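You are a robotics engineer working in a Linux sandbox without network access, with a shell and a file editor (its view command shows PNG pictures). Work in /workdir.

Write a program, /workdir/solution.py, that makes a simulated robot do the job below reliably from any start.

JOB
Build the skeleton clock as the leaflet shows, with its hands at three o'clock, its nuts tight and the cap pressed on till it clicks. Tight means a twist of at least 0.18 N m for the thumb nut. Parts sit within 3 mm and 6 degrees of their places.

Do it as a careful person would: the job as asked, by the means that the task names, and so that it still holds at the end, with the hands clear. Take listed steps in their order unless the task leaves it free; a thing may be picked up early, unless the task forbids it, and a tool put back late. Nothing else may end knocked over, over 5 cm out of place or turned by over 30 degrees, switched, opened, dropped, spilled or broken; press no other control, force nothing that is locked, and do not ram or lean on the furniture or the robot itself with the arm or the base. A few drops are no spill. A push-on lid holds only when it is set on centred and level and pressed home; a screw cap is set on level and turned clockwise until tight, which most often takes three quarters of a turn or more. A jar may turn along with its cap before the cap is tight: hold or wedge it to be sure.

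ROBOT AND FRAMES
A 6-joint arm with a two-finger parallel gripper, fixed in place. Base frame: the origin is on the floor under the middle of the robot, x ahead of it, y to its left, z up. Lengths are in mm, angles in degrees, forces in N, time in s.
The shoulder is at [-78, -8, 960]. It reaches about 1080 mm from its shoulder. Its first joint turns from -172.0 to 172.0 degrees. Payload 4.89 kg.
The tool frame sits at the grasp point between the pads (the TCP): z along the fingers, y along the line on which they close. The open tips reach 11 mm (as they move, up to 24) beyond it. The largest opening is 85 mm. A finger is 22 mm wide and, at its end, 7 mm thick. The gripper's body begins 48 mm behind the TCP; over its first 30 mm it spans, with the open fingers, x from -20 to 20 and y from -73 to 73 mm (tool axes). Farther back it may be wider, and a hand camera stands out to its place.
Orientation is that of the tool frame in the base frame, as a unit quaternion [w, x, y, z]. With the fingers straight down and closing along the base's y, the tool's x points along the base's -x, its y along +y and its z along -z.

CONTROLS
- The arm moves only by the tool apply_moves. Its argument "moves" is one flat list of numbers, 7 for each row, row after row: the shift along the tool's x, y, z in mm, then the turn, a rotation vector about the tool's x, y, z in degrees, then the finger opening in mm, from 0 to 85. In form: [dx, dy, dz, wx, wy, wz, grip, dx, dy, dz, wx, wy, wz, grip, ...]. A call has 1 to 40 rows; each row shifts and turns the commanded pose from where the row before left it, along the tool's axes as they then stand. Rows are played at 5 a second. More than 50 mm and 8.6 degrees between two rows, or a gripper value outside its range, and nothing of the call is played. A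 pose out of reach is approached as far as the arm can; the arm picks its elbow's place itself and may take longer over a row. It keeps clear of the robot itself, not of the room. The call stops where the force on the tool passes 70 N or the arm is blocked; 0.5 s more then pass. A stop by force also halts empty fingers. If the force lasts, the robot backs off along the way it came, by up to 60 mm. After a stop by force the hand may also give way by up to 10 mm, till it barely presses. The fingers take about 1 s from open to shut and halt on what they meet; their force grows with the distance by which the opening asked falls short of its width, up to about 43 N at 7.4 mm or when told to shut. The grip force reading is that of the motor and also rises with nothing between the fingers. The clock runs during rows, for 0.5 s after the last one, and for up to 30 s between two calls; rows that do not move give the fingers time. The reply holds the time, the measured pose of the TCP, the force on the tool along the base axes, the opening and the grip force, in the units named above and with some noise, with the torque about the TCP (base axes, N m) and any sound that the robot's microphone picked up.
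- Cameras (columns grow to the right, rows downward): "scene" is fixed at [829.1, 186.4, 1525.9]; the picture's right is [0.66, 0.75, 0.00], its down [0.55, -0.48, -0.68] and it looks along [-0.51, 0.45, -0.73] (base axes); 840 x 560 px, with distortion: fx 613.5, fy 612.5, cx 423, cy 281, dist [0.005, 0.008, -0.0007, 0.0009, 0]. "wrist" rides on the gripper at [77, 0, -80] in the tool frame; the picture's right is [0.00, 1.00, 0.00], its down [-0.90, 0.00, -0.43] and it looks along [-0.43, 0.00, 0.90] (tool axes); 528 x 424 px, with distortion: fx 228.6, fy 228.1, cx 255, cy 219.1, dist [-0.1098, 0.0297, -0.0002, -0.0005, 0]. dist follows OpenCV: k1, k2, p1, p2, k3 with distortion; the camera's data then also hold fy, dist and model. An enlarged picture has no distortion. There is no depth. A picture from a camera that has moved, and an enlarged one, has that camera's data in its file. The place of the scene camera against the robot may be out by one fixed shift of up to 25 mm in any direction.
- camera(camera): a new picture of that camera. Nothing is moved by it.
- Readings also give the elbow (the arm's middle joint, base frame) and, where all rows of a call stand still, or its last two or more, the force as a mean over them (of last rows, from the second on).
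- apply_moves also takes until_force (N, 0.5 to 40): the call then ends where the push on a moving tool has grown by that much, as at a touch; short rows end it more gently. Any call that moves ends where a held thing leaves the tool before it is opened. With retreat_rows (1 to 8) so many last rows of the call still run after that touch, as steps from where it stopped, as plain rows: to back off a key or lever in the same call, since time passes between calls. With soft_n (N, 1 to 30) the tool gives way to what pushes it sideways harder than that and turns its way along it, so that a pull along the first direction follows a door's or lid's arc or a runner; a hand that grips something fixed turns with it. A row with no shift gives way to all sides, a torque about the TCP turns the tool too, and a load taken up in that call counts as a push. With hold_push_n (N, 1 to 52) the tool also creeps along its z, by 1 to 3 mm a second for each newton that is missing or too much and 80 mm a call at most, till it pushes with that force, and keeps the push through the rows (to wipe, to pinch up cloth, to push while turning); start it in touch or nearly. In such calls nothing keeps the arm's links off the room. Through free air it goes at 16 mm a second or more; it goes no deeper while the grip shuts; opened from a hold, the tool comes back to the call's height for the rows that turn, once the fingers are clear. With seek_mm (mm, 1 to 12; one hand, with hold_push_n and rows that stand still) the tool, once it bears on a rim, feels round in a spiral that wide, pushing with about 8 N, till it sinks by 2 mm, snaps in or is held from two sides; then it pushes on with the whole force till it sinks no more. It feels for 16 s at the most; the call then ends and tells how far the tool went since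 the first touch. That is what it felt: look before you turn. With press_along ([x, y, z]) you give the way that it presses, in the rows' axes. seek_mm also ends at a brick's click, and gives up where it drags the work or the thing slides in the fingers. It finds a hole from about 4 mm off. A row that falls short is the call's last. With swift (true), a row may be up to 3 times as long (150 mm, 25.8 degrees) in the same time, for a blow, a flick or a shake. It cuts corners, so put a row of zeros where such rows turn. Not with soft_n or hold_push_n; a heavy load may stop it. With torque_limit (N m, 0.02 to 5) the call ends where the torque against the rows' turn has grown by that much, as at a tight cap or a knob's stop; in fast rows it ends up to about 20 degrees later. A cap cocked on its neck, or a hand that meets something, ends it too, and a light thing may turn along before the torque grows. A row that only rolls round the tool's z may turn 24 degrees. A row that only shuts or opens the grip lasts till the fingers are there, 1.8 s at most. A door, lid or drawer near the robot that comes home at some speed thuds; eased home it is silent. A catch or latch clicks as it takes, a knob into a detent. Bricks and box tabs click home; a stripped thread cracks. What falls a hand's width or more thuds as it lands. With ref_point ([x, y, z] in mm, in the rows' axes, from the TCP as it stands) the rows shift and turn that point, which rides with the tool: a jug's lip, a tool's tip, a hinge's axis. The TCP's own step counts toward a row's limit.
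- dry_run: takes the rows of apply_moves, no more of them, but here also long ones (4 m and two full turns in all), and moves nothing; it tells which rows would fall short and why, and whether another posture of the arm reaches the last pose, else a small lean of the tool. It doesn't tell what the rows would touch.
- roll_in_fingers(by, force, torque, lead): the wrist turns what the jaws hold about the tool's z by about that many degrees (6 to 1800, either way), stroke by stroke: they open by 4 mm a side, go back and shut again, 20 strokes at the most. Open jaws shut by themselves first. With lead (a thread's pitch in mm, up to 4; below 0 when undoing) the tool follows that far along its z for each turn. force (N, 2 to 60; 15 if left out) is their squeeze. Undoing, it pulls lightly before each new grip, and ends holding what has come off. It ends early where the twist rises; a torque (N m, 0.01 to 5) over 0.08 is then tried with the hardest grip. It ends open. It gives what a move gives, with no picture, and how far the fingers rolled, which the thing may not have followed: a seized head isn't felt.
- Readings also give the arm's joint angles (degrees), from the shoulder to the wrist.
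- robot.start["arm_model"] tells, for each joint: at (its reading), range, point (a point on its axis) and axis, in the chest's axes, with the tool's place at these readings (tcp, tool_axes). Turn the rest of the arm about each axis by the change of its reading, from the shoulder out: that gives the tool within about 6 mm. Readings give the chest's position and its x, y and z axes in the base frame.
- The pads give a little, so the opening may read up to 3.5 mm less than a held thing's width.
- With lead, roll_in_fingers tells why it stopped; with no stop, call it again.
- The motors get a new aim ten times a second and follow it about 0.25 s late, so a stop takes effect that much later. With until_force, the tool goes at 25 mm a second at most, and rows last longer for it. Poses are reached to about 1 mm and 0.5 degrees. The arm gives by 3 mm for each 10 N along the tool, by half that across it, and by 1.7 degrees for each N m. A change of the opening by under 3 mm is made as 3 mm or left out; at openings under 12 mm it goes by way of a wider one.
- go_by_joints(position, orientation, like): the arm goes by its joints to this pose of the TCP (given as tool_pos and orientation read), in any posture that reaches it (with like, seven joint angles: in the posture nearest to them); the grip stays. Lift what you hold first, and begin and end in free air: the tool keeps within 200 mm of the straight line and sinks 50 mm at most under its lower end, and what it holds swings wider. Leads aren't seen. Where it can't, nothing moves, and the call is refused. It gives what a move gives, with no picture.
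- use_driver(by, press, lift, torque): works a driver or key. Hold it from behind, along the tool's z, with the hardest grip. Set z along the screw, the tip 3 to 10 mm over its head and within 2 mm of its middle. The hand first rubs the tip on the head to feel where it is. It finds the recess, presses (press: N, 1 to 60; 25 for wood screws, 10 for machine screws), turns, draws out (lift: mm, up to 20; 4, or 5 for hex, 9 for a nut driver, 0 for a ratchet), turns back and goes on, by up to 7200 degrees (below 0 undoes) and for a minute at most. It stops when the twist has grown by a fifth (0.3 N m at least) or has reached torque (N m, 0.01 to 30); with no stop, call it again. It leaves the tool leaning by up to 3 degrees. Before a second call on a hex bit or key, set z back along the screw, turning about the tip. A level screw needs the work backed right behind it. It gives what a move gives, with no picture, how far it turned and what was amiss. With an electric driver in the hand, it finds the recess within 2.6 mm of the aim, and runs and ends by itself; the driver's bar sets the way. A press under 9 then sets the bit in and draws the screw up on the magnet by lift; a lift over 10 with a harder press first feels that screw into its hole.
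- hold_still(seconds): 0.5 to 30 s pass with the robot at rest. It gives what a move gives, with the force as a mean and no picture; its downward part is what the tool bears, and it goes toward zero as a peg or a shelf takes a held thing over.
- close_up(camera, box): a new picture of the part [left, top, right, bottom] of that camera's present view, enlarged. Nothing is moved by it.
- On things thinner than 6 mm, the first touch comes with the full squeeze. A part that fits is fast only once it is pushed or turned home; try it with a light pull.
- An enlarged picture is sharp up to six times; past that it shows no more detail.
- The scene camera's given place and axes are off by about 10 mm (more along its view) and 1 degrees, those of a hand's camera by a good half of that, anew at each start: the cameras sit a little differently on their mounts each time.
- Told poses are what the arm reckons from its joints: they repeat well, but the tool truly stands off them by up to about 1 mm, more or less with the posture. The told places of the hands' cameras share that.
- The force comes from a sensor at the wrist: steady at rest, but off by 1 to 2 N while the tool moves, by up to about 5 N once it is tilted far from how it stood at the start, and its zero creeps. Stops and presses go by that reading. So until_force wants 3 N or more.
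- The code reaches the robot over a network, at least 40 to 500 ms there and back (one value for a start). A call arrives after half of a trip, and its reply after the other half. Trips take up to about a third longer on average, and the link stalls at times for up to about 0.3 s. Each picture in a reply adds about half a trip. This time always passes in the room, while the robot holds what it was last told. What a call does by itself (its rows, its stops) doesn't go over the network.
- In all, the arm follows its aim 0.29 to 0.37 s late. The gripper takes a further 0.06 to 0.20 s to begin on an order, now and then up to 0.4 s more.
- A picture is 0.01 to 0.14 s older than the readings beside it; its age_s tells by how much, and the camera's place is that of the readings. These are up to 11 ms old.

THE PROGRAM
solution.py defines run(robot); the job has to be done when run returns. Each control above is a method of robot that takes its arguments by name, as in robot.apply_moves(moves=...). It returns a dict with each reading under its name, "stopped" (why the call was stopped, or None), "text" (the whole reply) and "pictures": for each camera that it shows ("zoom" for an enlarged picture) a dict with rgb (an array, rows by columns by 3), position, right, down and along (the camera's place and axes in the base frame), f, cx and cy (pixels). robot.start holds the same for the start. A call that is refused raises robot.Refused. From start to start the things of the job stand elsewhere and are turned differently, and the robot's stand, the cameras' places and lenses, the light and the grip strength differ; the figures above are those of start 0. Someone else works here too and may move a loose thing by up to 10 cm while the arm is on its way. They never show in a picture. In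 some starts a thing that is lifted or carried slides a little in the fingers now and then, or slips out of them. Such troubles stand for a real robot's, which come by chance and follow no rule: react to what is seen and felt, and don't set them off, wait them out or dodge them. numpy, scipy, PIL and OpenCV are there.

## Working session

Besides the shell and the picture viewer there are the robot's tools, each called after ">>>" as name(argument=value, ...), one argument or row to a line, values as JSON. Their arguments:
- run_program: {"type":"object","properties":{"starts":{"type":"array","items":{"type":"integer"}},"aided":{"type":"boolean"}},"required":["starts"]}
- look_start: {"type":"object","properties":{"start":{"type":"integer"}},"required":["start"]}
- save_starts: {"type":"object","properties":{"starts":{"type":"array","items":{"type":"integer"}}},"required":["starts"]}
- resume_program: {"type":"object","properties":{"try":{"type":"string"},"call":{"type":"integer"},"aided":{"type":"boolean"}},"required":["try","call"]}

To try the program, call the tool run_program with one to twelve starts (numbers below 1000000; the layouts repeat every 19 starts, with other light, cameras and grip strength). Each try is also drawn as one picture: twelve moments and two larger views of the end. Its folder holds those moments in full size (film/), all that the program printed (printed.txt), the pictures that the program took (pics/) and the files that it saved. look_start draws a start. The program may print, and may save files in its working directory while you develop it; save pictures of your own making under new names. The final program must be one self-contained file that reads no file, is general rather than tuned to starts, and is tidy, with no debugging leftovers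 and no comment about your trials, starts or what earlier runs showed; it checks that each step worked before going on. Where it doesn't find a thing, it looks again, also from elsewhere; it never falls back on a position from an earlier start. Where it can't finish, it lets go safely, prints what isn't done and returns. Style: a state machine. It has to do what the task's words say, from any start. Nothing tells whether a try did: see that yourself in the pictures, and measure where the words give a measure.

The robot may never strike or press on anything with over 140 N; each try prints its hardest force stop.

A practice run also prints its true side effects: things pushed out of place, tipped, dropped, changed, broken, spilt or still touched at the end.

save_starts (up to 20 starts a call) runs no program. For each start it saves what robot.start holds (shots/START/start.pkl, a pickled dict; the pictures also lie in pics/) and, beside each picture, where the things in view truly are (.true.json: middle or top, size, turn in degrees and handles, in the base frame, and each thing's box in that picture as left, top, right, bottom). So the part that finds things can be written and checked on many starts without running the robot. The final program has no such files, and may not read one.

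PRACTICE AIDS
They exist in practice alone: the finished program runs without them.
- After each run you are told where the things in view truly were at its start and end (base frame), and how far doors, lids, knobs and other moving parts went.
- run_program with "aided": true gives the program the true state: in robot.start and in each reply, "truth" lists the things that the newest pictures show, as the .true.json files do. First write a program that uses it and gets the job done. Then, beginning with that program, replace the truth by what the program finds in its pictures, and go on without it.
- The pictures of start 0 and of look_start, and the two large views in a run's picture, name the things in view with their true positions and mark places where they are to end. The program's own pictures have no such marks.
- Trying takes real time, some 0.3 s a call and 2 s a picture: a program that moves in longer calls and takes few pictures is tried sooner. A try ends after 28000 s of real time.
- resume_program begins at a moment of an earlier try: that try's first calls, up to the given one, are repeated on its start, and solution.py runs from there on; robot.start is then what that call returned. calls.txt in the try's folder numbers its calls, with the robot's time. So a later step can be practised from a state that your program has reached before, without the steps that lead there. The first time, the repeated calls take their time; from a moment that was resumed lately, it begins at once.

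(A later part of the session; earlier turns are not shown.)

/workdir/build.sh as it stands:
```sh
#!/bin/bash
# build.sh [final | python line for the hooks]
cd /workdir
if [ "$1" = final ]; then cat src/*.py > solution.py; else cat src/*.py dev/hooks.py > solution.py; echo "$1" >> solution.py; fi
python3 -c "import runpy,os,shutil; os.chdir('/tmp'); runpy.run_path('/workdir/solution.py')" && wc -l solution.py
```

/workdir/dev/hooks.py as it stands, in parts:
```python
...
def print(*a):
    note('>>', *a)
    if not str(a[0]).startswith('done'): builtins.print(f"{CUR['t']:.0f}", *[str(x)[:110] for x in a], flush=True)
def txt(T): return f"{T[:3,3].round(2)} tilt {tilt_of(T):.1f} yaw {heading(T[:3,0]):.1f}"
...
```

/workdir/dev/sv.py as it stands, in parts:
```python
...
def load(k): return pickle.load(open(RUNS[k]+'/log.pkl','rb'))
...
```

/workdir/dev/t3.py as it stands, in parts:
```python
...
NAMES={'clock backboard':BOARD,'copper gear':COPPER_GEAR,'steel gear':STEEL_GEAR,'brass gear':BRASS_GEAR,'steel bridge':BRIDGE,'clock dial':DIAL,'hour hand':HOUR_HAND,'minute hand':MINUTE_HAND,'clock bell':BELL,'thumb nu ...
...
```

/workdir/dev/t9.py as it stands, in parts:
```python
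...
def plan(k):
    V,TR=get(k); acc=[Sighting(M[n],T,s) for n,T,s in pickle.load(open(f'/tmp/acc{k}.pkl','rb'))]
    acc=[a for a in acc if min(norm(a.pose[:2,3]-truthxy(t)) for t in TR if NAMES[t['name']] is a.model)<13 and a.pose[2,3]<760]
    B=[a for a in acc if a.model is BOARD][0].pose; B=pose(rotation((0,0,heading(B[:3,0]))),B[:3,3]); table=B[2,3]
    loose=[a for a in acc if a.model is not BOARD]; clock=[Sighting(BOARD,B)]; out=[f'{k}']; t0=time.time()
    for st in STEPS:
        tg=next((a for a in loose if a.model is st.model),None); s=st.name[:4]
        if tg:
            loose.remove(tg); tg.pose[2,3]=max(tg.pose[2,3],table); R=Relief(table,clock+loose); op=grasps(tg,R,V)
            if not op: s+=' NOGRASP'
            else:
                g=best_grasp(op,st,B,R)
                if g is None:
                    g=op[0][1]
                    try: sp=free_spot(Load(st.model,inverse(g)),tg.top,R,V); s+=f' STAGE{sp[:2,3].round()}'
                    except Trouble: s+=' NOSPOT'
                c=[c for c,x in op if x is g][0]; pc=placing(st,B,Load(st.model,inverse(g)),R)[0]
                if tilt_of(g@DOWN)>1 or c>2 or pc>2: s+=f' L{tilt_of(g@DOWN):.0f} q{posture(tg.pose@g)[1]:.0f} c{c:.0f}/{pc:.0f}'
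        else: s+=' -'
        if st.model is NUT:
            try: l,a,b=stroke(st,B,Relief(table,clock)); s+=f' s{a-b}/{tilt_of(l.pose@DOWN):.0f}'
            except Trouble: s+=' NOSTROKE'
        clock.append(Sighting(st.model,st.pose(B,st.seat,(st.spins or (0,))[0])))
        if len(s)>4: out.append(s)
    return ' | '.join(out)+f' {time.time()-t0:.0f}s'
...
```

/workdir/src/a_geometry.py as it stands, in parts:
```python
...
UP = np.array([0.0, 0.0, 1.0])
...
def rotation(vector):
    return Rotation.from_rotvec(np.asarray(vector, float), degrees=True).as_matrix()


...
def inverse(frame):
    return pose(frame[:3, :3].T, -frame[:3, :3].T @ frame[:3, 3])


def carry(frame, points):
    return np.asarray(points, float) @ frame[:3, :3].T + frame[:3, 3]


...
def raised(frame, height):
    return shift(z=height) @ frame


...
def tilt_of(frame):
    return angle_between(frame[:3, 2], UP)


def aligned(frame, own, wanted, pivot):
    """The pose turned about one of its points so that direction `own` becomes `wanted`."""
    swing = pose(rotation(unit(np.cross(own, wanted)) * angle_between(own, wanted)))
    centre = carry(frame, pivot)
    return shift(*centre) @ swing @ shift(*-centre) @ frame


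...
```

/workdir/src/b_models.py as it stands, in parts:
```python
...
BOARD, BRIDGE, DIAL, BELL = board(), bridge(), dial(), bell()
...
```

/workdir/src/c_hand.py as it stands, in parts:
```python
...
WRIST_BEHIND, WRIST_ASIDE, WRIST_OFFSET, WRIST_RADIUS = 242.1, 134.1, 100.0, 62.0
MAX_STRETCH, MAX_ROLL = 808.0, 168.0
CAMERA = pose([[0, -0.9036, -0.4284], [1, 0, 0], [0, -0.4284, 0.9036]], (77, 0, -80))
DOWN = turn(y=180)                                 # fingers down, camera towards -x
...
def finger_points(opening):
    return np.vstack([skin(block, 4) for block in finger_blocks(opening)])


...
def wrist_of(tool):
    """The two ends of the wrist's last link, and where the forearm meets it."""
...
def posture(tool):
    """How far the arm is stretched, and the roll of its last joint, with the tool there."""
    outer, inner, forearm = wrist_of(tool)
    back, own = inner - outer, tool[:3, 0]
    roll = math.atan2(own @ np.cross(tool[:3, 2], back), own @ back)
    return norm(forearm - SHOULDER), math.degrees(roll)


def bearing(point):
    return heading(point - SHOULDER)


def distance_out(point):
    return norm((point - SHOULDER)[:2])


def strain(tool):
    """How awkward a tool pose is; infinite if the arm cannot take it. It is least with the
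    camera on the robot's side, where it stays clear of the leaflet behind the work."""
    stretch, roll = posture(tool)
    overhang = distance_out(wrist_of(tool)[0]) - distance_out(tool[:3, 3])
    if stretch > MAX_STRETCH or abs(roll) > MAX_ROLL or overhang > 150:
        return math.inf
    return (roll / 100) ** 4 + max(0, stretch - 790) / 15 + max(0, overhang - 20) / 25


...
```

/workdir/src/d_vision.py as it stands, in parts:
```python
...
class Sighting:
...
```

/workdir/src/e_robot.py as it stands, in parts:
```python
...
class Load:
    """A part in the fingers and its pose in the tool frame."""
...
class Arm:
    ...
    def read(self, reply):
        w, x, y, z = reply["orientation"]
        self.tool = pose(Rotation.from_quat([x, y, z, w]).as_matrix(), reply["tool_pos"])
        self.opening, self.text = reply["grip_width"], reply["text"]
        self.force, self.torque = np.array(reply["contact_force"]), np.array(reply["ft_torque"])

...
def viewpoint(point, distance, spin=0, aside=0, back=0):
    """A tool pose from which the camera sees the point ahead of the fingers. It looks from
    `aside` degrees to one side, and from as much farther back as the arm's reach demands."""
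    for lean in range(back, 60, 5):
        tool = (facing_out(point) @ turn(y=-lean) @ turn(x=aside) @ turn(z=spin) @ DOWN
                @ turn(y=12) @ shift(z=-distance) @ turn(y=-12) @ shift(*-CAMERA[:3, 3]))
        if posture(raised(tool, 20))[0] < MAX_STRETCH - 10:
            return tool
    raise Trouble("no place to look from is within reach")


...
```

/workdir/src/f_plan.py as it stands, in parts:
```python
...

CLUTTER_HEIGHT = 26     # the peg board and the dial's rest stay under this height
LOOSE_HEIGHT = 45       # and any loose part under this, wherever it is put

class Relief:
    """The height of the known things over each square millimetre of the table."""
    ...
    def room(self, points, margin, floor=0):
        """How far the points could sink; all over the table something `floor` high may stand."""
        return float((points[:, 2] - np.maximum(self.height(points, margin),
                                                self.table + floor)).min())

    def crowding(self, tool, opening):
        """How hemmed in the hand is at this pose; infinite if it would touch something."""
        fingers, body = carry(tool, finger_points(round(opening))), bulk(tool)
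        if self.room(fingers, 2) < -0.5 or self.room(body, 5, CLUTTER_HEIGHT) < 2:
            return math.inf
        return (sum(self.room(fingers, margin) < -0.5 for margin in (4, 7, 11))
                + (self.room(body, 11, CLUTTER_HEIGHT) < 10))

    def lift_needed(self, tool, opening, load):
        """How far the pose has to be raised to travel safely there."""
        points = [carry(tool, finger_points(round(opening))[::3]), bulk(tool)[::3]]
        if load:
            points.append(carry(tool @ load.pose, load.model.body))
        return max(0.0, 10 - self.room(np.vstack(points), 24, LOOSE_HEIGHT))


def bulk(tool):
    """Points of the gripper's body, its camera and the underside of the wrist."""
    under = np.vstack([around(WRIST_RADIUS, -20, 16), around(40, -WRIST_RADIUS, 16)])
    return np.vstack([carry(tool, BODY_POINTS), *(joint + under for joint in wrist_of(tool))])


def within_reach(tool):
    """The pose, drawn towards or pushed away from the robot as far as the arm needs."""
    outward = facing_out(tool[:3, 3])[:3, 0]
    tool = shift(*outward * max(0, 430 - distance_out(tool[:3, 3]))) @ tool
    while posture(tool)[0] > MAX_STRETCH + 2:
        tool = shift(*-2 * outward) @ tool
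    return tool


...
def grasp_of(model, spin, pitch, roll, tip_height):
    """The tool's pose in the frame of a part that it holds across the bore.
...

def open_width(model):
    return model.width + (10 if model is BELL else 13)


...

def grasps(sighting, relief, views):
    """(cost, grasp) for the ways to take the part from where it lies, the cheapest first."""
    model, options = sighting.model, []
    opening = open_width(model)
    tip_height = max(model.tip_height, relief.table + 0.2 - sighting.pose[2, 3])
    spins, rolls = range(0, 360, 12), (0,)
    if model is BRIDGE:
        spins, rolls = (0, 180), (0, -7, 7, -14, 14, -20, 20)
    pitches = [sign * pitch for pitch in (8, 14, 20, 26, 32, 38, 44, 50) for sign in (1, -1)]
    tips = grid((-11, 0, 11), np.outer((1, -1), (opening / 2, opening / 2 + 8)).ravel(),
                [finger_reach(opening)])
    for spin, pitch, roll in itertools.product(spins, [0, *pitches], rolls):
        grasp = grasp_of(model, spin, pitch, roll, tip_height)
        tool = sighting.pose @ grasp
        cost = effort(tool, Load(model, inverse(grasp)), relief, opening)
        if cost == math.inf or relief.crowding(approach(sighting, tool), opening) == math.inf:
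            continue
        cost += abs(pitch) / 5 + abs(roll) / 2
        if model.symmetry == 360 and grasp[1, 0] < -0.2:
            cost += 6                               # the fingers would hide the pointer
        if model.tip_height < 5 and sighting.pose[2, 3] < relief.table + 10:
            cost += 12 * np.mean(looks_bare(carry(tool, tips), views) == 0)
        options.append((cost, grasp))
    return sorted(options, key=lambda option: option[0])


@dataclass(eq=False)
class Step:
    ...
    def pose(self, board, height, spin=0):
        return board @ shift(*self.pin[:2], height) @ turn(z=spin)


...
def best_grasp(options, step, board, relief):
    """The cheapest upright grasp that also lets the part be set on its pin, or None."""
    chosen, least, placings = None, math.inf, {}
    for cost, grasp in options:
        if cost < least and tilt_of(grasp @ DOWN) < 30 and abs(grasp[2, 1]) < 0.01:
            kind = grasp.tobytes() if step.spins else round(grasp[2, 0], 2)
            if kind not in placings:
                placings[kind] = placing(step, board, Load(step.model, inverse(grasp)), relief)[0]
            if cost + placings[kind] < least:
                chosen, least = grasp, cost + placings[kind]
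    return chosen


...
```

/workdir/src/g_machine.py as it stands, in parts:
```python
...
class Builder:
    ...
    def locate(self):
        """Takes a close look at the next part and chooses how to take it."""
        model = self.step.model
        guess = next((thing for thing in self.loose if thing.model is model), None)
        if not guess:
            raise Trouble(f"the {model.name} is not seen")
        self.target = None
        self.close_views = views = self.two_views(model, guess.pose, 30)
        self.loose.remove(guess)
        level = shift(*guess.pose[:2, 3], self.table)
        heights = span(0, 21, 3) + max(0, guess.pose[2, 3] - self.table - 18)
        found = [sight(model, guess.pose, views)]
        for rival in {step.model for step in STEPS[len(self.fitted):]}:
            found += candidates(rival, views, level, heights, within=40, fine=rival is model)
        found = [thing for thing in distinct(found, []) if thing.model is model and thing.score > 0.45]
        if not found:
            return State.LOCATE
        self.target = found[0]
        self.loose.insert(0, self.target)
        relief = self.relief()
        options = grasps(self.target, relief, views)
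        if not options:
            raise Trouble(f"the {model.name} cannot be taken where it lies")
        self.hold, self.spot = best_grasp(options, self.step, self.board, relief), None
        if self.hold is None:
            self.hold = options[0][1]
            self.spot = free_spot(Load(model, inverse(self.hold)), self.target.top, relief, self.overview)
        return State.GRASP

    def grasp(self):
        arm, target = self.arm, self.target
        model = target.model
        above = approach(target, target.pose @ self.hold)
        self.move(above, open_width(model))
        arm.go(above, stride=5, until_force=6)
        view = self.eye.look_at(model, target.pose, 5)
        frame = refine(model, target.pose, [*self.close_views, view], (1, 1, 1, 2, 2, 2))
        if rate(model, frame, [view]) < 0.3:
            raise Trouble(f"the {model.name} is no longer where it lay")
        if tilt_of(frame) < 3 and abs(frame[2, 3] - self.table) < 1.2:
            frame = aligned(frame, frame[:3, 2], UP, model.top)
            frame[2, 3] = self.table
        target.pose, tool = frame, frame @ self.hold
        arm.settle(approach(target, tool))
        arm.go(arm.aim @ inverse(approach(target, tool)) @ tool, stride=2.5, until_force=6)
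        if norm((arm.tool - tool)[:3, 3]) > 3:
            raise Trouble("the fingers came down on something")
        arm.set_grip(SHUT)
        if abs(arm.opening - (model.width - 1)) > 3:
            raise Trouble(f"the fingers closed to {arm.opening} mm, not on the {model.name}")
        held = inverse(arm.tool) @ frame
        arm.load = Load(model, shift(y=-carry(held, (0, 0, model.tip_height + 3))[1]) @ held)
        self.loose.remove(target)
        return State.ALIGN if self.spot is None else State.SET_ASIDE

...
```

```bash
cd /workdir/dev; cat > t10.py <<'E'
from t5 import *
M={m.name:m for m in NAMES.values()}
for k in (18,3,6,8,12,10):
    acc=[Sighting(M[n],T,s) for n,T,s in pickle.load(open(f'/tmp/acc{k}.pkl','rb')) if s>0.55]
    tg=[a for a in acc if a.model is DIAL][0]; B=[a for a in acc if a.model is BOARD][0]; table=B.pose[2,3]
    R=Relief(table,[a for a in acc if a.model not in (DIAL,BRIDGE)]); print(k,txt(tg.pose),distance_out(tg.top).__round__(),'lean dir',rotation((0,0,-bearing(tg.top)))@tg.pose[:3,2])
    for pitch in (20,26,32,38,44,50,-20,-26,-32,-38,-44,-50):
        rows=[]
        for spin in range(0,360,6):
            g=grasp_of(DIAL,spin,pitch,0,4); t=tg.pose@g; s,q=posture(t)
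            if abs(q)<168: rows.append((s,q,spin,t,g))
        s,q,spin,t,g=min(rows,key=lambda r:r[0])
        if s<825: print('  ',pitch,'s %.0f q %.0f'%(s,q),'up %.0f'%posture(raised(t,R.lift_needed(t,33,Load(DIAL,inverse(g)))))[0],'fing %.1f body %.1f'%(R.room(carry(t,finger_points(33)),2),R.room(bulk(t),5,26)),'wrist z',[round(j[2]-table) for j in wrist_of(t)],'overhang %.0f'%(distance_out(wrist_of(t)[0])-distance_out(t[:3,3])))
E
python3 t10.py
```

```text
18 [1122.7    60.62  744.74] tilt 4.1 yaw -22.5 1065 lean dir [ 0.05 -0.05  1.  ]
   44 s 812 q -4 up 809 fing 9.1 body -10.4 wrist z [218, 153, 153] overhang -158
   50 s 801 q -3 up 796 fing 9.1 body -23.1 wrist z [200, 127, 127] overhang -177
   -44 s 814 q 166 up 811 fing 8.8 body 7.1 wrist z [216, 154, 154] overhang -155
   -50 s 803 q 167 up 798 fing 8.8 body -3.1 wrist z [198, 127, 127] overhang -173
3 [665.26 846.55 751.78] tilt 8.7 yaw -30.3 1042 lean dir [0.1  0.12 0.99]
   38 s 811 q -14 up 811 fing 15.2 body 14.5 wrist z [248, 194, 194] overhang -129
   44 s 794 q -14 up 793 fing 15.2 body 2.0 wrist z [233, 171, 171] overhang -150
   50 s 781 q -14 up 778 fing 15.1 body -10.6 wrist z [216, 146, 146] overhang -169
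   -38 s 811 q 166 up 811 fing 15.2 body 29.1 wrist z [248, 194, 194] overhang -129
   -44 s 794 q 166 up 793 fing 15.2 body 19.5 wrist z [233, 171, 171] overhang -150
   -50 s 781 q 166 up 778 fing 15.1 body 9.4 wrist z [216, 146, 146] overhang -169
6 [1070.26   87.13  749.32] tilt 5.9 yaw -30.0 1015 lean dir [ 0.07 -0.07  0.99]
   26 s 819 q -8 up 822 fing 13.0 body 32.2 wrist z [265, 229, 229] overhang -90
   32 s 798 q -8 up 799 fing 13.0 body 20.2 wrist z [254, 209, 209] overhang -113
   38 s 779 q -7 up 778 fing 12.9 body 7.9 wrist z [241, 186, 186] overhang -135
   44 s 763 q -6 up 761 fing 12.9 body -4.7 wrist z [225, 162, 162] overhang -155
   50 s 751 q -5 up 747 fing 12.8 body -17.3 wrist z [207, 136, 136] overhang -174
   -26 s 820 q 166 up 822 fing 12.8 body 41.1 wrist z [264, 229, 229] overhang -89
   -32 s 798 q 166 up 799 fing 12.8 body 32.1 wrist z [253, 209, 209] overhang -112
   -38 s 780 q 167 up 779 fing 12.7 body 22.6 wrist z [239, 186, 186] overhang -133
   -44 s 767 q 163 up 765 fing 12.5 body 11.8 wrist z [222, 162, 162] overhang -149
   -50 s 755 q 165 up 751 fing 12.4 body 1.6 wrist z [203, 135, 135] overhang -167
8 [1004.43  393.55  744.41] tilt 7.1 yaw -132.9 1023 lean dir [-0.02  0.12  0.99]
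   26 s 811 q -16 up 812 fing 6.7 body 17.6 wrist z [251, 206, 206] overhang -109
   32 s 792 q -16 up 792 fing 6.6 body 5.4 wrist z [239, 185, 185] overhang -131
   38 s 776 q -16 up 774 fing 6.6 body -7.0 wrist z [224, 161, 161] overhang -151
   44 s 763 q -16 up 759 fing 6.5 body -19.6 wrist z [206, 137, 137] overhang -170
   50 s 754 q -16 up 748 fing 6.5 body -32.1 wrist z [187, 110, 110] overhang -187
   -26 s 811 q 164 up 812 fing 6.7 body 29.5 wrist z [251, 206, 206] overhang -109
   -32 s 792 q 164 up 792 fing 6.6 body 20.2 wrist z [239, 185, 185] overhang -131
   -38 s 776 q 164 up 774 fing 6.6 body 10.5 wrist z [224, 161, 161] overhang -151
   -44 s 763 q 164 up 759 fing 6.5 body 0.5 wrist z [206, 137, 137] overhang -170
   -50 s 754 q 164 up 748 fing 6.5 body -9.7 wrist z [187, 110, 110] overhang -187
12 [1006.32  332.3   751.54] tilt 13.9 yaw -44.6 1006 lean dir [0.19 0.15 0.97]
   32 s 814 q -11 up 816 fing 14.1 body 35.6 wrist z [267, 230, 230] overhang -86
   38 s 792 q -12 up 793 fing 14.0 body 23.8 wrist z [257, 211, 211] overhang -109
   44 s 772 q -12 up 772 fing 14.0 body 11.7 wrist z [245, 189, 189] overhang -131
   50 s 756 q -18 up 754 fing 14.5 body 1.4 wrist z [232, 171, 171] overhang -150
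   -32 s 814 q 163 up 817 fing 14.6 body 46.4 wrist z [269, 233, 233] overhang -85
   -38 s 792 q 162 up 794 fing 14.6 body 37.7 wrist z [259, 215, 215] overhang -108
   -44 s 772 q 168 up 772 fing 14.0 body 26.7 wrist z [245, 189, 189] overhang -131
   -50 s 756 q 162 up 754 fing 14.5 body 18.8 wrist z [232, 171, 171] overhang -150
10 [1039.58  328.6   751.39] tilt 0.1 yaw -168.0 1033 lean dir [-0. -0.  1.]
   26 s 823 q -7 up 824 fing 17.7 body 28.5 wrist z [261, 218, 218] overhang -106
   32 s 803 q -7 up 803 fing 17.7 body 16.3 wrist z [249, 196, 196] overhang -129
   38 s 787 q -6 up 785 fing 17.6 body 3.8 wrist z [234, 172, 172] overhang -149
   44 s 774 q -11 up 771 fing 17.6 body -8.9 wrist z [216, 148, 148] overhang -167
   50 s 764 q -10 up 759 fing 17.5 body -21.6 wrist z [196, 121, 121] overhang -185
   -26 s 823 q 167 up 824 fing 17.7 body 40.4 wrist z [261, 218, 218] overhang -106
   -32 s 804 q 167 up 803 fing 17.7 body 31.1 wrist z [249, 197, 197] overhang -128
   -38 s 787 q 168 up 785 fing 17.6 body 21.3 wrist z [234, 173, 173] overhang -148
   -44 s 775 q 163 up 773 fing 17.6 body 11.2 wrist z [216, 150, 150] overhang -164
   -50 s 766 q 164 up 762 fing 17.5 body 0.9 wrist z [196, 123, 123] overhang -181
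```

```bash
cd /workdir; python3 - <<'E'
p='src/c_hand.py'; s=open(p).read()
s=s.replace("MAX_STRETCH, MAX_ROLL = 808.0, 168.0","MAX_STRETCH, MAX_ROLL = 811.0, 169.0")
s=s.replace("max(0, stretch - 790) / 15 +","(max(0, stretch - 788) / 12) ** 2 +")
open(p,'w').write(s)
p='src/e_robot.py'; s=open(p).read()
s=s.replace("< MAX_STRETCH - 10:","< MAX_STRETCH - 13:")
open(p,'w').write(s)
p='src/f_plan.py'; s=open(p).read()
s=s.replace("CLUTTER_HEIGHT = 26     # the peg board and the dial's rest stay under this height","CLUTTER_HEIGHT = 14     # of the peg board and the dial's rest, which are not searched for")
s=s.replace("# and any loose part under this, wherever it is put","# a loose part stays under this, wherever it is put")
s=s.replace("+ (self.room(body, 11, CLUTTER_HEIGHT) < 10))","+ sum(self.room(body, 11, CLUTTER_HEIGHT) < room for room in (6, 12, 20)))")
s=s.replace("while posture(tool)[0] > MAX_STRETCH + 2:","while posture(tool)[0] > MAX_STRETCH + 1:")
s=s.replace('''def grasps(sighting, relief, views):
    """(cost, grasp) for the ways to take the part from where it lies, the cheapest first."""''','''def grasps(sighting, relief, views, higher=0):
    """(cost, grasp) for the ways to take the part from where it lies, the cheapest first."""''')
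s=s.replace("relief.table + 0.2 - sighting.pose[2, 3])\n","relief.table + 0.2 - sighting.pose[2, 3]) + higher\n")
s=s.replace('''        cost += abs(pitch) / 5 + abs(roll) / 2
''','''        cost += abs(pitch) / 5 + abs(roll) / 2
        if pitch > 20:
            cost += 14                              # the camera would see the part edge on
''')
s=s.replace('''        options.append((cost, grasp))
    return sorted(options, key=lambda option: option[0])
''','''        options.append((cost, grasp))
    if not options and higher < 3:
        return grasps(sighting, relief, views, higher + 1.5)
    return sorted(options, key=lambda option: option[0])
''')
s=s.replace("if cost < least and tilt_of(grasp @ DOWN) < 30 and abs(grasp[2, 1]) < 0.01:","if cost < least and -0.36 < grasp[2, 0] < 0.55 and abs(grasp[2, 1]) < 0.01:")
s=s.replace('''def open_width(model):''','''def laid_flat(model, frame, table):
    """A pose that is level and on the table within the error of sight, made exactly so."""
    if tilt_of(frame) < 3.5 and frame[2, 3] < table + 1.3:
        frame = aligned(frame, frame[:3, 2], UP, model.top)
        frame[2, 3] = table
    return frame


def open_width(model):''')
open(p,'w').write(s)
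p='src/g_machine.py'; s=open(p).read()
s=s.replace('''        if tilt_of(frame) < 3 and abs(frame[2, 3] - self.table) < 1.2:
            frame = aligned(frame, frame[:3, 2], UP, model.top)
            frame[2, 3] = self.table
        target.pose, tool = frame, frame @ self.hold
''','''        target.pose = frame = laid_flat(model, frame, self.table)
        tool = frame @ self.hold
''')
s=s.replace('''        self.target = found[0]
''','''        self.target = found[0]
        self.target.pose = laid_flat(model, self.target.pose, self.table)
''')
open(p,'w').write(s)
p='dev/t9.py'; s=open(p).read()
s=s.replace("tg.pose[2,3]=max(tg.pose[2,3],table);","tg.pose[2,3]=max(tg.pose[2,3],table); tg.pose=laid_flat(tg.model,tg.pose,table);").replace("or c>2 or pc>2:","or c>3 or pc>5:")
open(p,'w').write(s)
E
cd dev; export OMP_NUM_THREADS=1 OPENBLAS_NUM_THREADS=1; python3 t9.py | sed 's/ s2[0-9]0\/0//g; s/| left | righ //; s/| bell | /| /'; cd ..; ./build.sh
```

```text
0 | copp L8 q2 c2/2 | brid STAGE[543. 686.] L14 q70 c7/inf | dial L0 q29 c0/6 | bell - 14s
1 | copp L8 q-4 c2/2 | bras L32 q124 c9/2 | dial L8 q-1 c2/3 | minu NOGRASP 15s
2 | copp L8 q1 c2/2 | bell 17s
3 | copp L8 q-4 c2/2 | dial NOSPOT L50 q150 c16/5 | bell L8 q-4 c2/0 | minu L0 q-44 c0/5 14s
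4 | copp L8 q3 c2/2 | dial L32 q-152 c13/3 | left L20 q4 c4/1 s100/20 | righ L8 q0 c2/0 | bell L8 q4 c2/0 | bell L8 q5 c2/0 s150/8 15s
5 | copp L8 q50 c2/2 | bras - | dial L20 q6 c9/2 | bell 13s
6 | copp NOGRASP | dial L32 q148 c22/3 | left L8 q2 c2/0 s140/8 | righ | minu NOGRASP 16s
7 | copp L8 q-1 c2/2 | dial L8 q-16 c2/2 L8 q-1 c2/0 | bell 13s
8 | copp L8 q64 c2/2 | stee L14 q4 c3/2 | dial L32 q158 c15/2 | bell L8 q2 c2/0 | bell L8 q4 c2/0 s160/8 | hour NOGRASP 12s
9 | copp L8 q-2 c2/2 | dial L20 q-16 c12/2 | hour L0 q-121 c4/2 | minu NOGRASP 18s
10 | copp L8 q1 c2/2 | brid L8 q30 c2/2 | dial STAGE[680. 584.] L44 q145 c14/inf | bell L14 q-4 c3/1 | bell L20 q1 c4/3 s80/20 16s
11 | copp L8 q-4 c2/2 | dial L20 q-2 c10/2 | bell 19s
12 | copp L8 q-4 c2/2 | dial STAGE[708. 215.] L44 q139 c14/8 | bell - | bell L8 q4 c2/1 s130/14 | hour NOGRASP 14s
13 | copp L8 q5 c2/2 | stee L8 q-2 c2/2 | bras L8 q0 c2/3 | brid L20 q36 c6/2 | dial L0 q-23 c9/2 L20 q-6 c6/0 | bell L8 q-51 c7/0 | minu L0 q9 c0/6 12s
14 | dial L32 q132 c13/3 | bell 18s
15 | copp L8 q-2 c2/2 | dial L20 q-25 c10/3 | hour L0 q-33 c3/2 | minu L0 q-57 c0/5 14s
16 | copp L8 q-4 c2/2 | dial L8 q4 c2/2 | bell 13s
17 | copp L8 q-9 c2/4 | stee L8 q-3 c2/3 | dial STAGE[270. 623.] L38 q135 c12/inf | left L14 q2 c3/0 s120/14 | righ | bell 12s
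18 | copp L8 q1 c2/2 | dial NOSPOT L50 q167 c27/inf | bell - | minu L0 q-2 c0/6 12s
1755 solution.py
```

>>> run_program(
  starts=[26],
)

```text
start 26: the program ran to its end; ended at 1392 s after 823 calls; force stops 0; side effects: wclock nut on the floor; picture: runs/019_start26/film.png
truly, at the start (base frame, mm): clock backboard middle [360.0, 737.0, 790.0], turned -7.0 degrees; copper gear middle [145.0, 600.0, 748.0], turned -110.0 degrees; steel gear middle [62.0, 546.0, 751.0], turned -31.0 degrees; brass gear middle [136.0, 797.0, 769.0], turned -82.0 degrees; steel bridge middle [591.0, 608.0, 755.0], turned -17.0 degrees; clock dial middle [599.0, 744.0, 758.0], turned 71.0 degrees; hour hand middle [148.0, 679.0, 745.0], turned -25.0 degrees; minute hand middle [60.0, 681.0, 745.0], turned 162.0 degrees; clock bell middle [-139.0, 732.0, 750.0], turned 124.0 degrees; thumb nut middle [386.0, 561.0, 747.0], turned 170.0 degrees; thumb nut middle [562.0, 518.0, 747.0], turned -66.0 degrees; thumb nut middle [722.0, 627.0, 747.0], turned -176.0 degrees; brass cap middle [34.0, 565.0, 747.0], turned 154.0 degrees
truly, at the end (base frame, mm): clock backboard middle [360.0, 736.0, 790.0], turned -6.0 degrees; copper gear middle [338.0, 668.0, 767.0], turned -163.0 degrees; steel gear middle [371.0, 679.0, 770.0], turned -6.0 degrees; brass gear middle [357.0, 712.0, 774.0], turned -91.0 degrees; steel bridge middle [358.0, 712.0, 794.0], turned -7.0 degrees; clock dial middle [358.0, 712.0, 804.0], turned -6.0 degrees; hour hand middle [148.0, 679.0, 745.0], turned -25.0 degrees; minute hand middle [60.0, 681.0, 745.0], turned 162.0 degrees; clock bell middle [-139.0, 732.0, 750.0], turned 124.0 degrees; thumb nut middle [450.0, 783.0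, 764.0], turned -53.0 degrees; thumb nut middle [275.0, 721.0, 807.0], turned -102.0 degrees; brass cap middle [34.0, 565.0, 747.0], turned 154.0 degrees; leaflet middle [426.0, 1043.0, 873.0], turned 3.0 degrees; peg board middle [83.0, 810.0, 752.0], turned 10.0 degrees; dial rest middle [615.0, 684.0, 746.0], turned -17.0 degrees
97 CALIBRATE: too few of the backboard's screws are seen
682 RUN_DOWN: the nut does not come to bear
688 SURVEY: the arm did not get where it was sent (None)
783 ALIGN: the thumb nut slipped out of the fingers
1392 ALIGN: the thumb nut slipped out of the fingers
1392 not done: left thumb nut, right thumb nut, bell, bell's thumb nut, hour hand at three, minute hand at twelve, cap
end 1392 s, real 1226 s, 254 pics, steps 5
```

```bash
cd /workdir; cut -c1-210 runs/019_start26/notes.txt | head -150
```

```text
    0.0 find_boa -- copper gear pic 0
   49.8 calibrat -- copper gear pic 13
   97.1 calibrat >> CALIBRATE: too few of the backboard's screws are seen
   97.1 recover  -- copper gear pic 22
   97.1 find_boa -- copper gear pic 22
  153.6 calibrat -- copper gear pic 35
  202.2 calibrat   board n 22 moved [-1.73  0.57 -3.28] 0.28 miss 0.17 max 0.46
  202.2 calibrat   board n 22 moved [-1.73  0.57 -3.28] 0.28 miss 0.17 max 0.46
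  202.2 calibrat mount [ 73.82   0.69 -76.86] [ 0.43  0.64 -0.15] board [357.31 713.43 739.74] tilt 0.0 yaw -6.2 gain [1.01 1.   1.02]
  202.2 survey   -- copper gear pic 44
  202.2 survey      thumb nut [721.53 630.81 736.43] tilt 5.3 yaw -0.1 0.82
  202.2 survey      thumb nut [559.76 522.2  737.59] tilt 2.4 yaw -0.0 0.62
  202.2 survey      cap [ 300.7  1025.17  762.05] tilt 18.8 yaw -0.4 0.59
  202.2 survey      thumb nut [383.51 562.82 739.35] tilt 3.8 yaw 0.1 0.55
  202.2 survey      steel gear [ 60.87 546.53 738.87] tilt 1.9 yaw 5.8 0.55
  202.2 survey      minute hand [ 63.48 708.42 735.93] tilt 2.5 yaw 163.5 0.55
  202.2 survey      cap [ 303.03 1041.06  739.9 ] tilt 2.6 yaw 0.0 0.54
  202.2 survey      dial [595.38 746.38 752.01] tilt 13.2 yaw 71.8 0.53
  202.2 survey      copper gear [144.06 601.8  738.64] tilt 2.1 yaw -0.8 0.47
  202.2 survey      cap [ 31.21 567.96 739.15] tilt 3.9 yaw 0.2 0.46
  202.2 survey      hour hand [138.14 665.33 738.49] tilt 3.6 yaw -25.4 0.46
  202.2 survey      brass gear [134.15 799.33 753.33] tilt 3.6 yaw 28.7 0.45
  202.2 survey      cap [384.39 987.35 762.  ] tilt 4.0 yaw 0.0 0.45
  202.2 survey      bell [-139.29  725.21  746.5 ] tilt 1.9 yaw 0.0 0.41
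  202.2 survey      bridge [590.06 610.91 750.65] tilt 2.5 yaw -16.6 0.35
  202.2 locate   -- copper gear pic 44
  230.9 locate      copper gear [145.13 600.62 739.74] tilt 0.0 yaw -0.7 0.70 lean 8 posture [457.  -2.] spot None
  230.9 grasp    -- copper gear pic 46
  236.3 grasp       z 70.8 F [-0.6  0.4 -0.7] Tz -0.01 w 28.4   
  237.9 grasp       z 51.7 F [-0.9 -0.2 -0.1] Tz -0.01 w 28.4   
  239.2 grasp       z 51.7 F [-1.1  0.   0.2] Tz -0.01 w 28.4   
  241.8 grasp       z 31.6 F [-0.2  0.   0.3] Tz 0.01 w 28.4   
  243.2 grasp       z 31.6 F [-0.7  0.1  0.7] Tz 0.01 w 14.4   
  243.2 grasp      target [145.11 600.62 739.74] tilt 0.0 yaw -0.7
  243.2 align    -- copper gear pic 47
  246.2 align      board n 3 moved [-0.99  1.44  0.  ] 0.02 miss 0.24 max 0.27
  246.2 align      in hand pic 48 d [ 0.1   1.31 -0.29] rot [ 0.05 -0.14 -0.03] score 0.49
  253.8 insert   -- copper gear pic 49
  257.4 insert      z 50.6 F [-1.6 -1.1  6.5] Tz 0.0 w 14.4 part [-0.17  0.44 19.28] tilt 0.3 yaw -48.3  
  257.4 release  -- copper gear pic 49
  259.3 verify   -- copper gear pic 49
  269.3 verify     board n 3 moved [ 0.67 -1.18  0.  ] -0.05 miss 0.06 max 0.13
  269.3 verify   >> done: copper gear
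  269.3 verify     seen [-13.65 -45.43  18.78] tilt 0.4 yaw -48.4 0.64
  269.3 locate   -- steel gear pic 52
  277.6 locate      steel gear [ 62.09 546.54 739.74] tilt 0.0 yaw 6.3 0.76 lean 0 posture [434.  -3.] spot None
  277.6 grasp    -- steel gear pic 54
  283.7 grasp       z 66.3 F [-0.1  0.7  0.1] Tz 0.0 w 28.8   
  284.9 grasp       z 57.2 F [-0.3  0.1  0.7] Tz 0.01 w 28.8   
  286.1 grasp       z 57.2 F [-0.2 -0.4  0.3] Tz 0.01 w 28.8   
  287.1 grasp       z 57.5 F [-0.4  0.2 -0.1] Tz 0.0 w 28.8   
  288.2 grasp       z 57.5 F [-0.3  0.1  0. ] Tz -0.01 w 28.8   
  290.8 grasp       z 37.7 F [-0.3  0.   0.8] Tz 0.0 w 28.8   
  292.4 grasp       z 37.6 F [0.1 0.3 0.4] Tz 0.01 w 14.4   
  292.4 grasp      target [ 62.08 546.52 739.74] tilt 0.0 yaw 6.3
  292.4 align    -- steel gear pic 55
  296.2 align      board n 3 moved [-1.45 -1.15  0.  ] 0.03 miss 0.15 max 0.23
  296.2 align      in hand pic 56 d [ 0.19  1.22 -0.19] rot [-0.04  0.39 -0.34] score 0.62
  301.4 insert   -- steel gear pic 57
  305.6 insert      z 56.4 F [-1.5 -0.7  6.6] Tz -0.01 w 14.4 part [ 0.26  0.26 18.99] tilt 0.1 yaw 36.1  
  305.6 release  -- steel gear pic 57
  307.4 verify   -- steel gear pic 57
  316.7 verify     board n 3 moved [1.36 0.73 0.  ] 0.02 miss 0.06 max 0.08
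  316.7 verify   >> done: steel gear
  316.7 verify     seen [ 18.04 -31.07  18.34] tilt 0.5 yaw 36.5 0.71
  316.7 locate   -- brass gear pic 60
  324.6 locate      brass gear [136.42 797.41 753.58] tilt 0.1 yaw 27.2 0.74 lean 0 posture [694.  -0.] spot None
  324.6 grasp    -- brass gear pic 62
  330.5 grasp       z 78.2 F [-0.4  0.7  0.1] Tz 0.0 w 29.6   
  331.5 grasp       z 77.9 F [-0.6  0.6  0.1] Tz 0.0 w 29.6   
  332.8 grasp       z 78.0 F [-0.7  0.7  0.6] Tz -0.01 w 29.6   
  333.8 grasp       z 77.9 F [-0.5  0.7  0.4] Tz 0.0 w 29.6   
  334.8 grasp       z 79.5 F [-0.3  0.4  0.1] Tz 0.0 w 29.6   
  337.4 grasp       z 58.4 F [-0.4  0.   0.7] Tz -0.01 w 29.6   
  339.1 grasp       z 58.3 F [-0.1  0.2  0.6] Tz 0.0 w 14.4   
  339.1 grasp      target [136.43 797.4  753.58] tilt 0.0 yaw 27.2
  339.1 align    -- brass gear pic 63
  342.1 align      board n 4 moved [-0.95  0.8   0.  ] -0.02 miss 0.09 max 0.13
  342.1 align      in hand pic 64 d [ 0.33  1.32 -0.35] rot [-0.12 -0.12 -0.12] score 0.56
  346.3 insert   -- brass gear pic 65
  355.1 insert      z 69.5 F [-0.1  0.8 -0.5] Tz 0.0 w 14.4 part [ 0.13  0.19 25.39] tilt 0.2 yaw 23.8  
  357.0 insert      z 63.2 F [-1.9 -1.8  6.2] Tz 0.03 w 14.4 part [ 0.24  0.11 19.09] tilt 0.2 yaw 23.8  
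  357.0 release  -- brass gear pic 65
  358.6 verify   -- brass gear pic 65
  367.6 verify     board n 2 moved [ 1.52 -0.53  0.  ] -0.00 miss 0.03 max 0.03
  367.6 verify   >> done: brass gear
  367.6 verify     seen [-0.04  0.56 18.45] tilt 0.4 yaw 23.5 0.63
  367.6 locate   -- bridge pic 68
  376.3 locate      bridge [591.29 608.   751.31] tilt 0.2 yaw -16.6 0.86 lean 0 posture [698.  56.] spot None
  376.3 grasp    -- bridge pic 70
  382.8 grasp       z 67.6 F [-0.1  0.2 -0.1] Tz 0.0 w 39.6   
  384.4 grasp       z 51.8 F [-0.4  0.3  0.3] Tz 0.02 w 39.6   
  385.7 grasp       z 52.1 F [-0.5  0.1 -0.2] Tz 0.01 w 39.6   
  386.7 grasp       z 51.8 F [-0.2 -0.1 -0.1] Tz 0.0 w 39.6   
  387.8 grasp       z 51.9 F [-0.8  0.   0.2] Tz 0.01 w 39.6   
  390.2 grasp       z 32.4 F [-0.3  0.5  0.4] Tz 0.01 w 39.6   
  391.9 grasp       z 32.4 F [-0.4 -0.7  0.7] Tz 0.0 w 26.0   
  391.9 grasp      target [591.2  607.93 751.4 ] tilt 1.3 yaw -16.5
  391.9 align    -- bridge pic 71
  395.2 align      board n 2 moved [0.19 1.43 0.  ] 0.02 miss 0.00 max 0.00
  395.2 align      in hand pic 72 d [0.22 1.02 0.  ] rot [-0.02  0.04 -0.68] score 0.75
  400.4 insert   -- bridge pic 73
  407.5 insert      z 71.6 F [-0.6  0.4 -1.4] Tz 0.03 w 26.0 part [ 0.34 -0.1  50.84] tilt 0.2 yaw -0.1 stopped in row 29: the force on the tool changed by as much as was ask 
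  407.5 release  -- bridge pic 73
  408.9 verify   -- bridge pic 73
  418.1 verify     board n 3 moved [ 0.03 -1.51  0.  ] -0.01 miss 0.12 max 0.13
  418.1 verify   >> done: bridge
  418.1 verify     seen [ 0.41  0.31 50.71] tilt 2.3 yaw -0.0 0.62
  418.1 locate   -- dial pic 76
  426.7 locate      dial [597.76 744.68 750.45] tilt 12.6 yaw 71.7 0.78 lean 8 posture [796. -17.] spot None
  426.7 grasp    -- dial pic 78
  431.9 grasp       z 76.9 F [0.3 0.2 0.4] Tz 0.03 w 32.8   
  433.5 grasp       z 59.2 F [-0.2  0.1  0.6] Tz 0.03 w 32.8   
  434.7 grasp       z 59.2 F [0.2 0.1 0.8] Tz 0.04 w 32.8   
  435.7 grasp       z 59.0 F [-0.3  0.4  0.6] Tz 0.02 w 32.8   
  436.8 grasp       z 60.1 F [-0.1  0.3  0.3] Tz 0.02 w 32.8   
  439.2 grasp       z 40.0 F [-0.4 -0.2  0.8] Tz 0.0 w 32.8   
  440.6 grasp       z 40.1 F [-0.1 -0.4  0.8] Tz 0.01 w 19.6   
  440.6 grasp      target [597.77 744.69 750.42] tilt 12.6 yaw 71.7
  440.6 align    -- dial pic 79
  444.6 align      board n 2 moved [0.12 1.15 0.  ] 0.05 miss 0.04 max 0.04
  444.6 align      in hand pic 80 d [0.47 1.17 0.5 ] rot [-0.29 -0.14 -0.55] score 0.69
  449.8 insert   -- dial pic 81
  455.6 insert      z 87.3 F [-2.  -0.8  4.1] Tz -0.08 w 19.6 part [ 0.65 -0.32 56.85] tilt 0.4 yaw -0.1  
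  455.6 release  -- dial pic 81
  457.5 verify   -- dial pic 81
  467.2 verify     board n 2 moved [-0.6  -1.34  0.  ] -0.08 miss 0.11 max 0.12
  467.2 verify   >> done: dial
  467.2 verify     seen [ 0.85  0.13 56.38] tilt 0.1 yaw 0.6 0.63
  467.2 locate   -- left thumb nut pic 84
  476.6 locate      thumb nut [722.68 627.96 739.74] tilt 0.0 yaw 0.0 0.85 lean 8 posture [768.  -1.] spot None
  476.6 grasp    -- left thumb nut pic 86
  480.7 grasp       z 67.5 F [-1.1  0.7  0. ] Tz -0.01 w 38.4   
  482.3 grasp       z 49.4 F [-0.9 -0.1  0.2] Tz 0.0 w 38.4   
  483.5 grasp       z 49.3 F [-0.8  0.3  0.4] Tz 0.0 w 38.4   
  484.6 grasp       z 49.2 F [-0.6 -0.4  0. ] Tz -0.01 w 38.4   
  485.6 grasp       z 49.6 F [-1.5 -0.3 -0.1] Tz -0.03 w 38.4   
  488.0 grasp       z 30.3 F [-1.4  0.1  0.3] Tz -0.02 w 38.4   
  489.6 grasp       z 30.4 F [-1.4  0.1  0.5] Tz -0.01 w 25.2   
  489.6 grasp      target [722.71 628.04 739.74] tilt 0.0 yaw 0.0
  489.6 align    -- left thumb nut pic 87
  494.2 align      board n 2 moved [-0.68  0.58  0.  ] 0.00 miss 0.25 max 0.31
  494.2 align      in hand pic 88 d [ 0.09  1.29 -0.15] rot [-0.08 -0.49  0.01] score 0.71
  499.5 insert   -- left thumb nut pic 89
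  501.1 insert      z 97.3 F [-1.   0.  -0.2] Tz 0.02 w 25.2 part [-0.09  0.26 67.01] tilt 0.2 yaw 84.0  
  501.1 start_th -- left thumb nut pic 89
  502.1 start_th    z 96.3 F [-1.9 -1.   0.6] Tz 0.02 w 25.2 part [-0.23  0.18 66.02] tilt 0.2 yaw 84.0  
  506.6 start_th    z 96.0 F [-0.2  3.9 -1. ] Tz 0.05 w 25.2 part [ 0.71  1.64 65.74] tilt 0.4 yaw -16.0  
  507.7 start_th    z 95.9 F [-0.1  2.8 -7.1] Tz 0.03 w 25.2 part [ 0.41 -0.24 65.62] tilt 0.1 yaw -16.1  
  508.7 start_th    z 95.9 F [-1.4  0.5 -3.1] Tz 0.01 w 25.2 part [ 0.41 -0.24 65.62] tilt 0.1 yaw -16.1  
```

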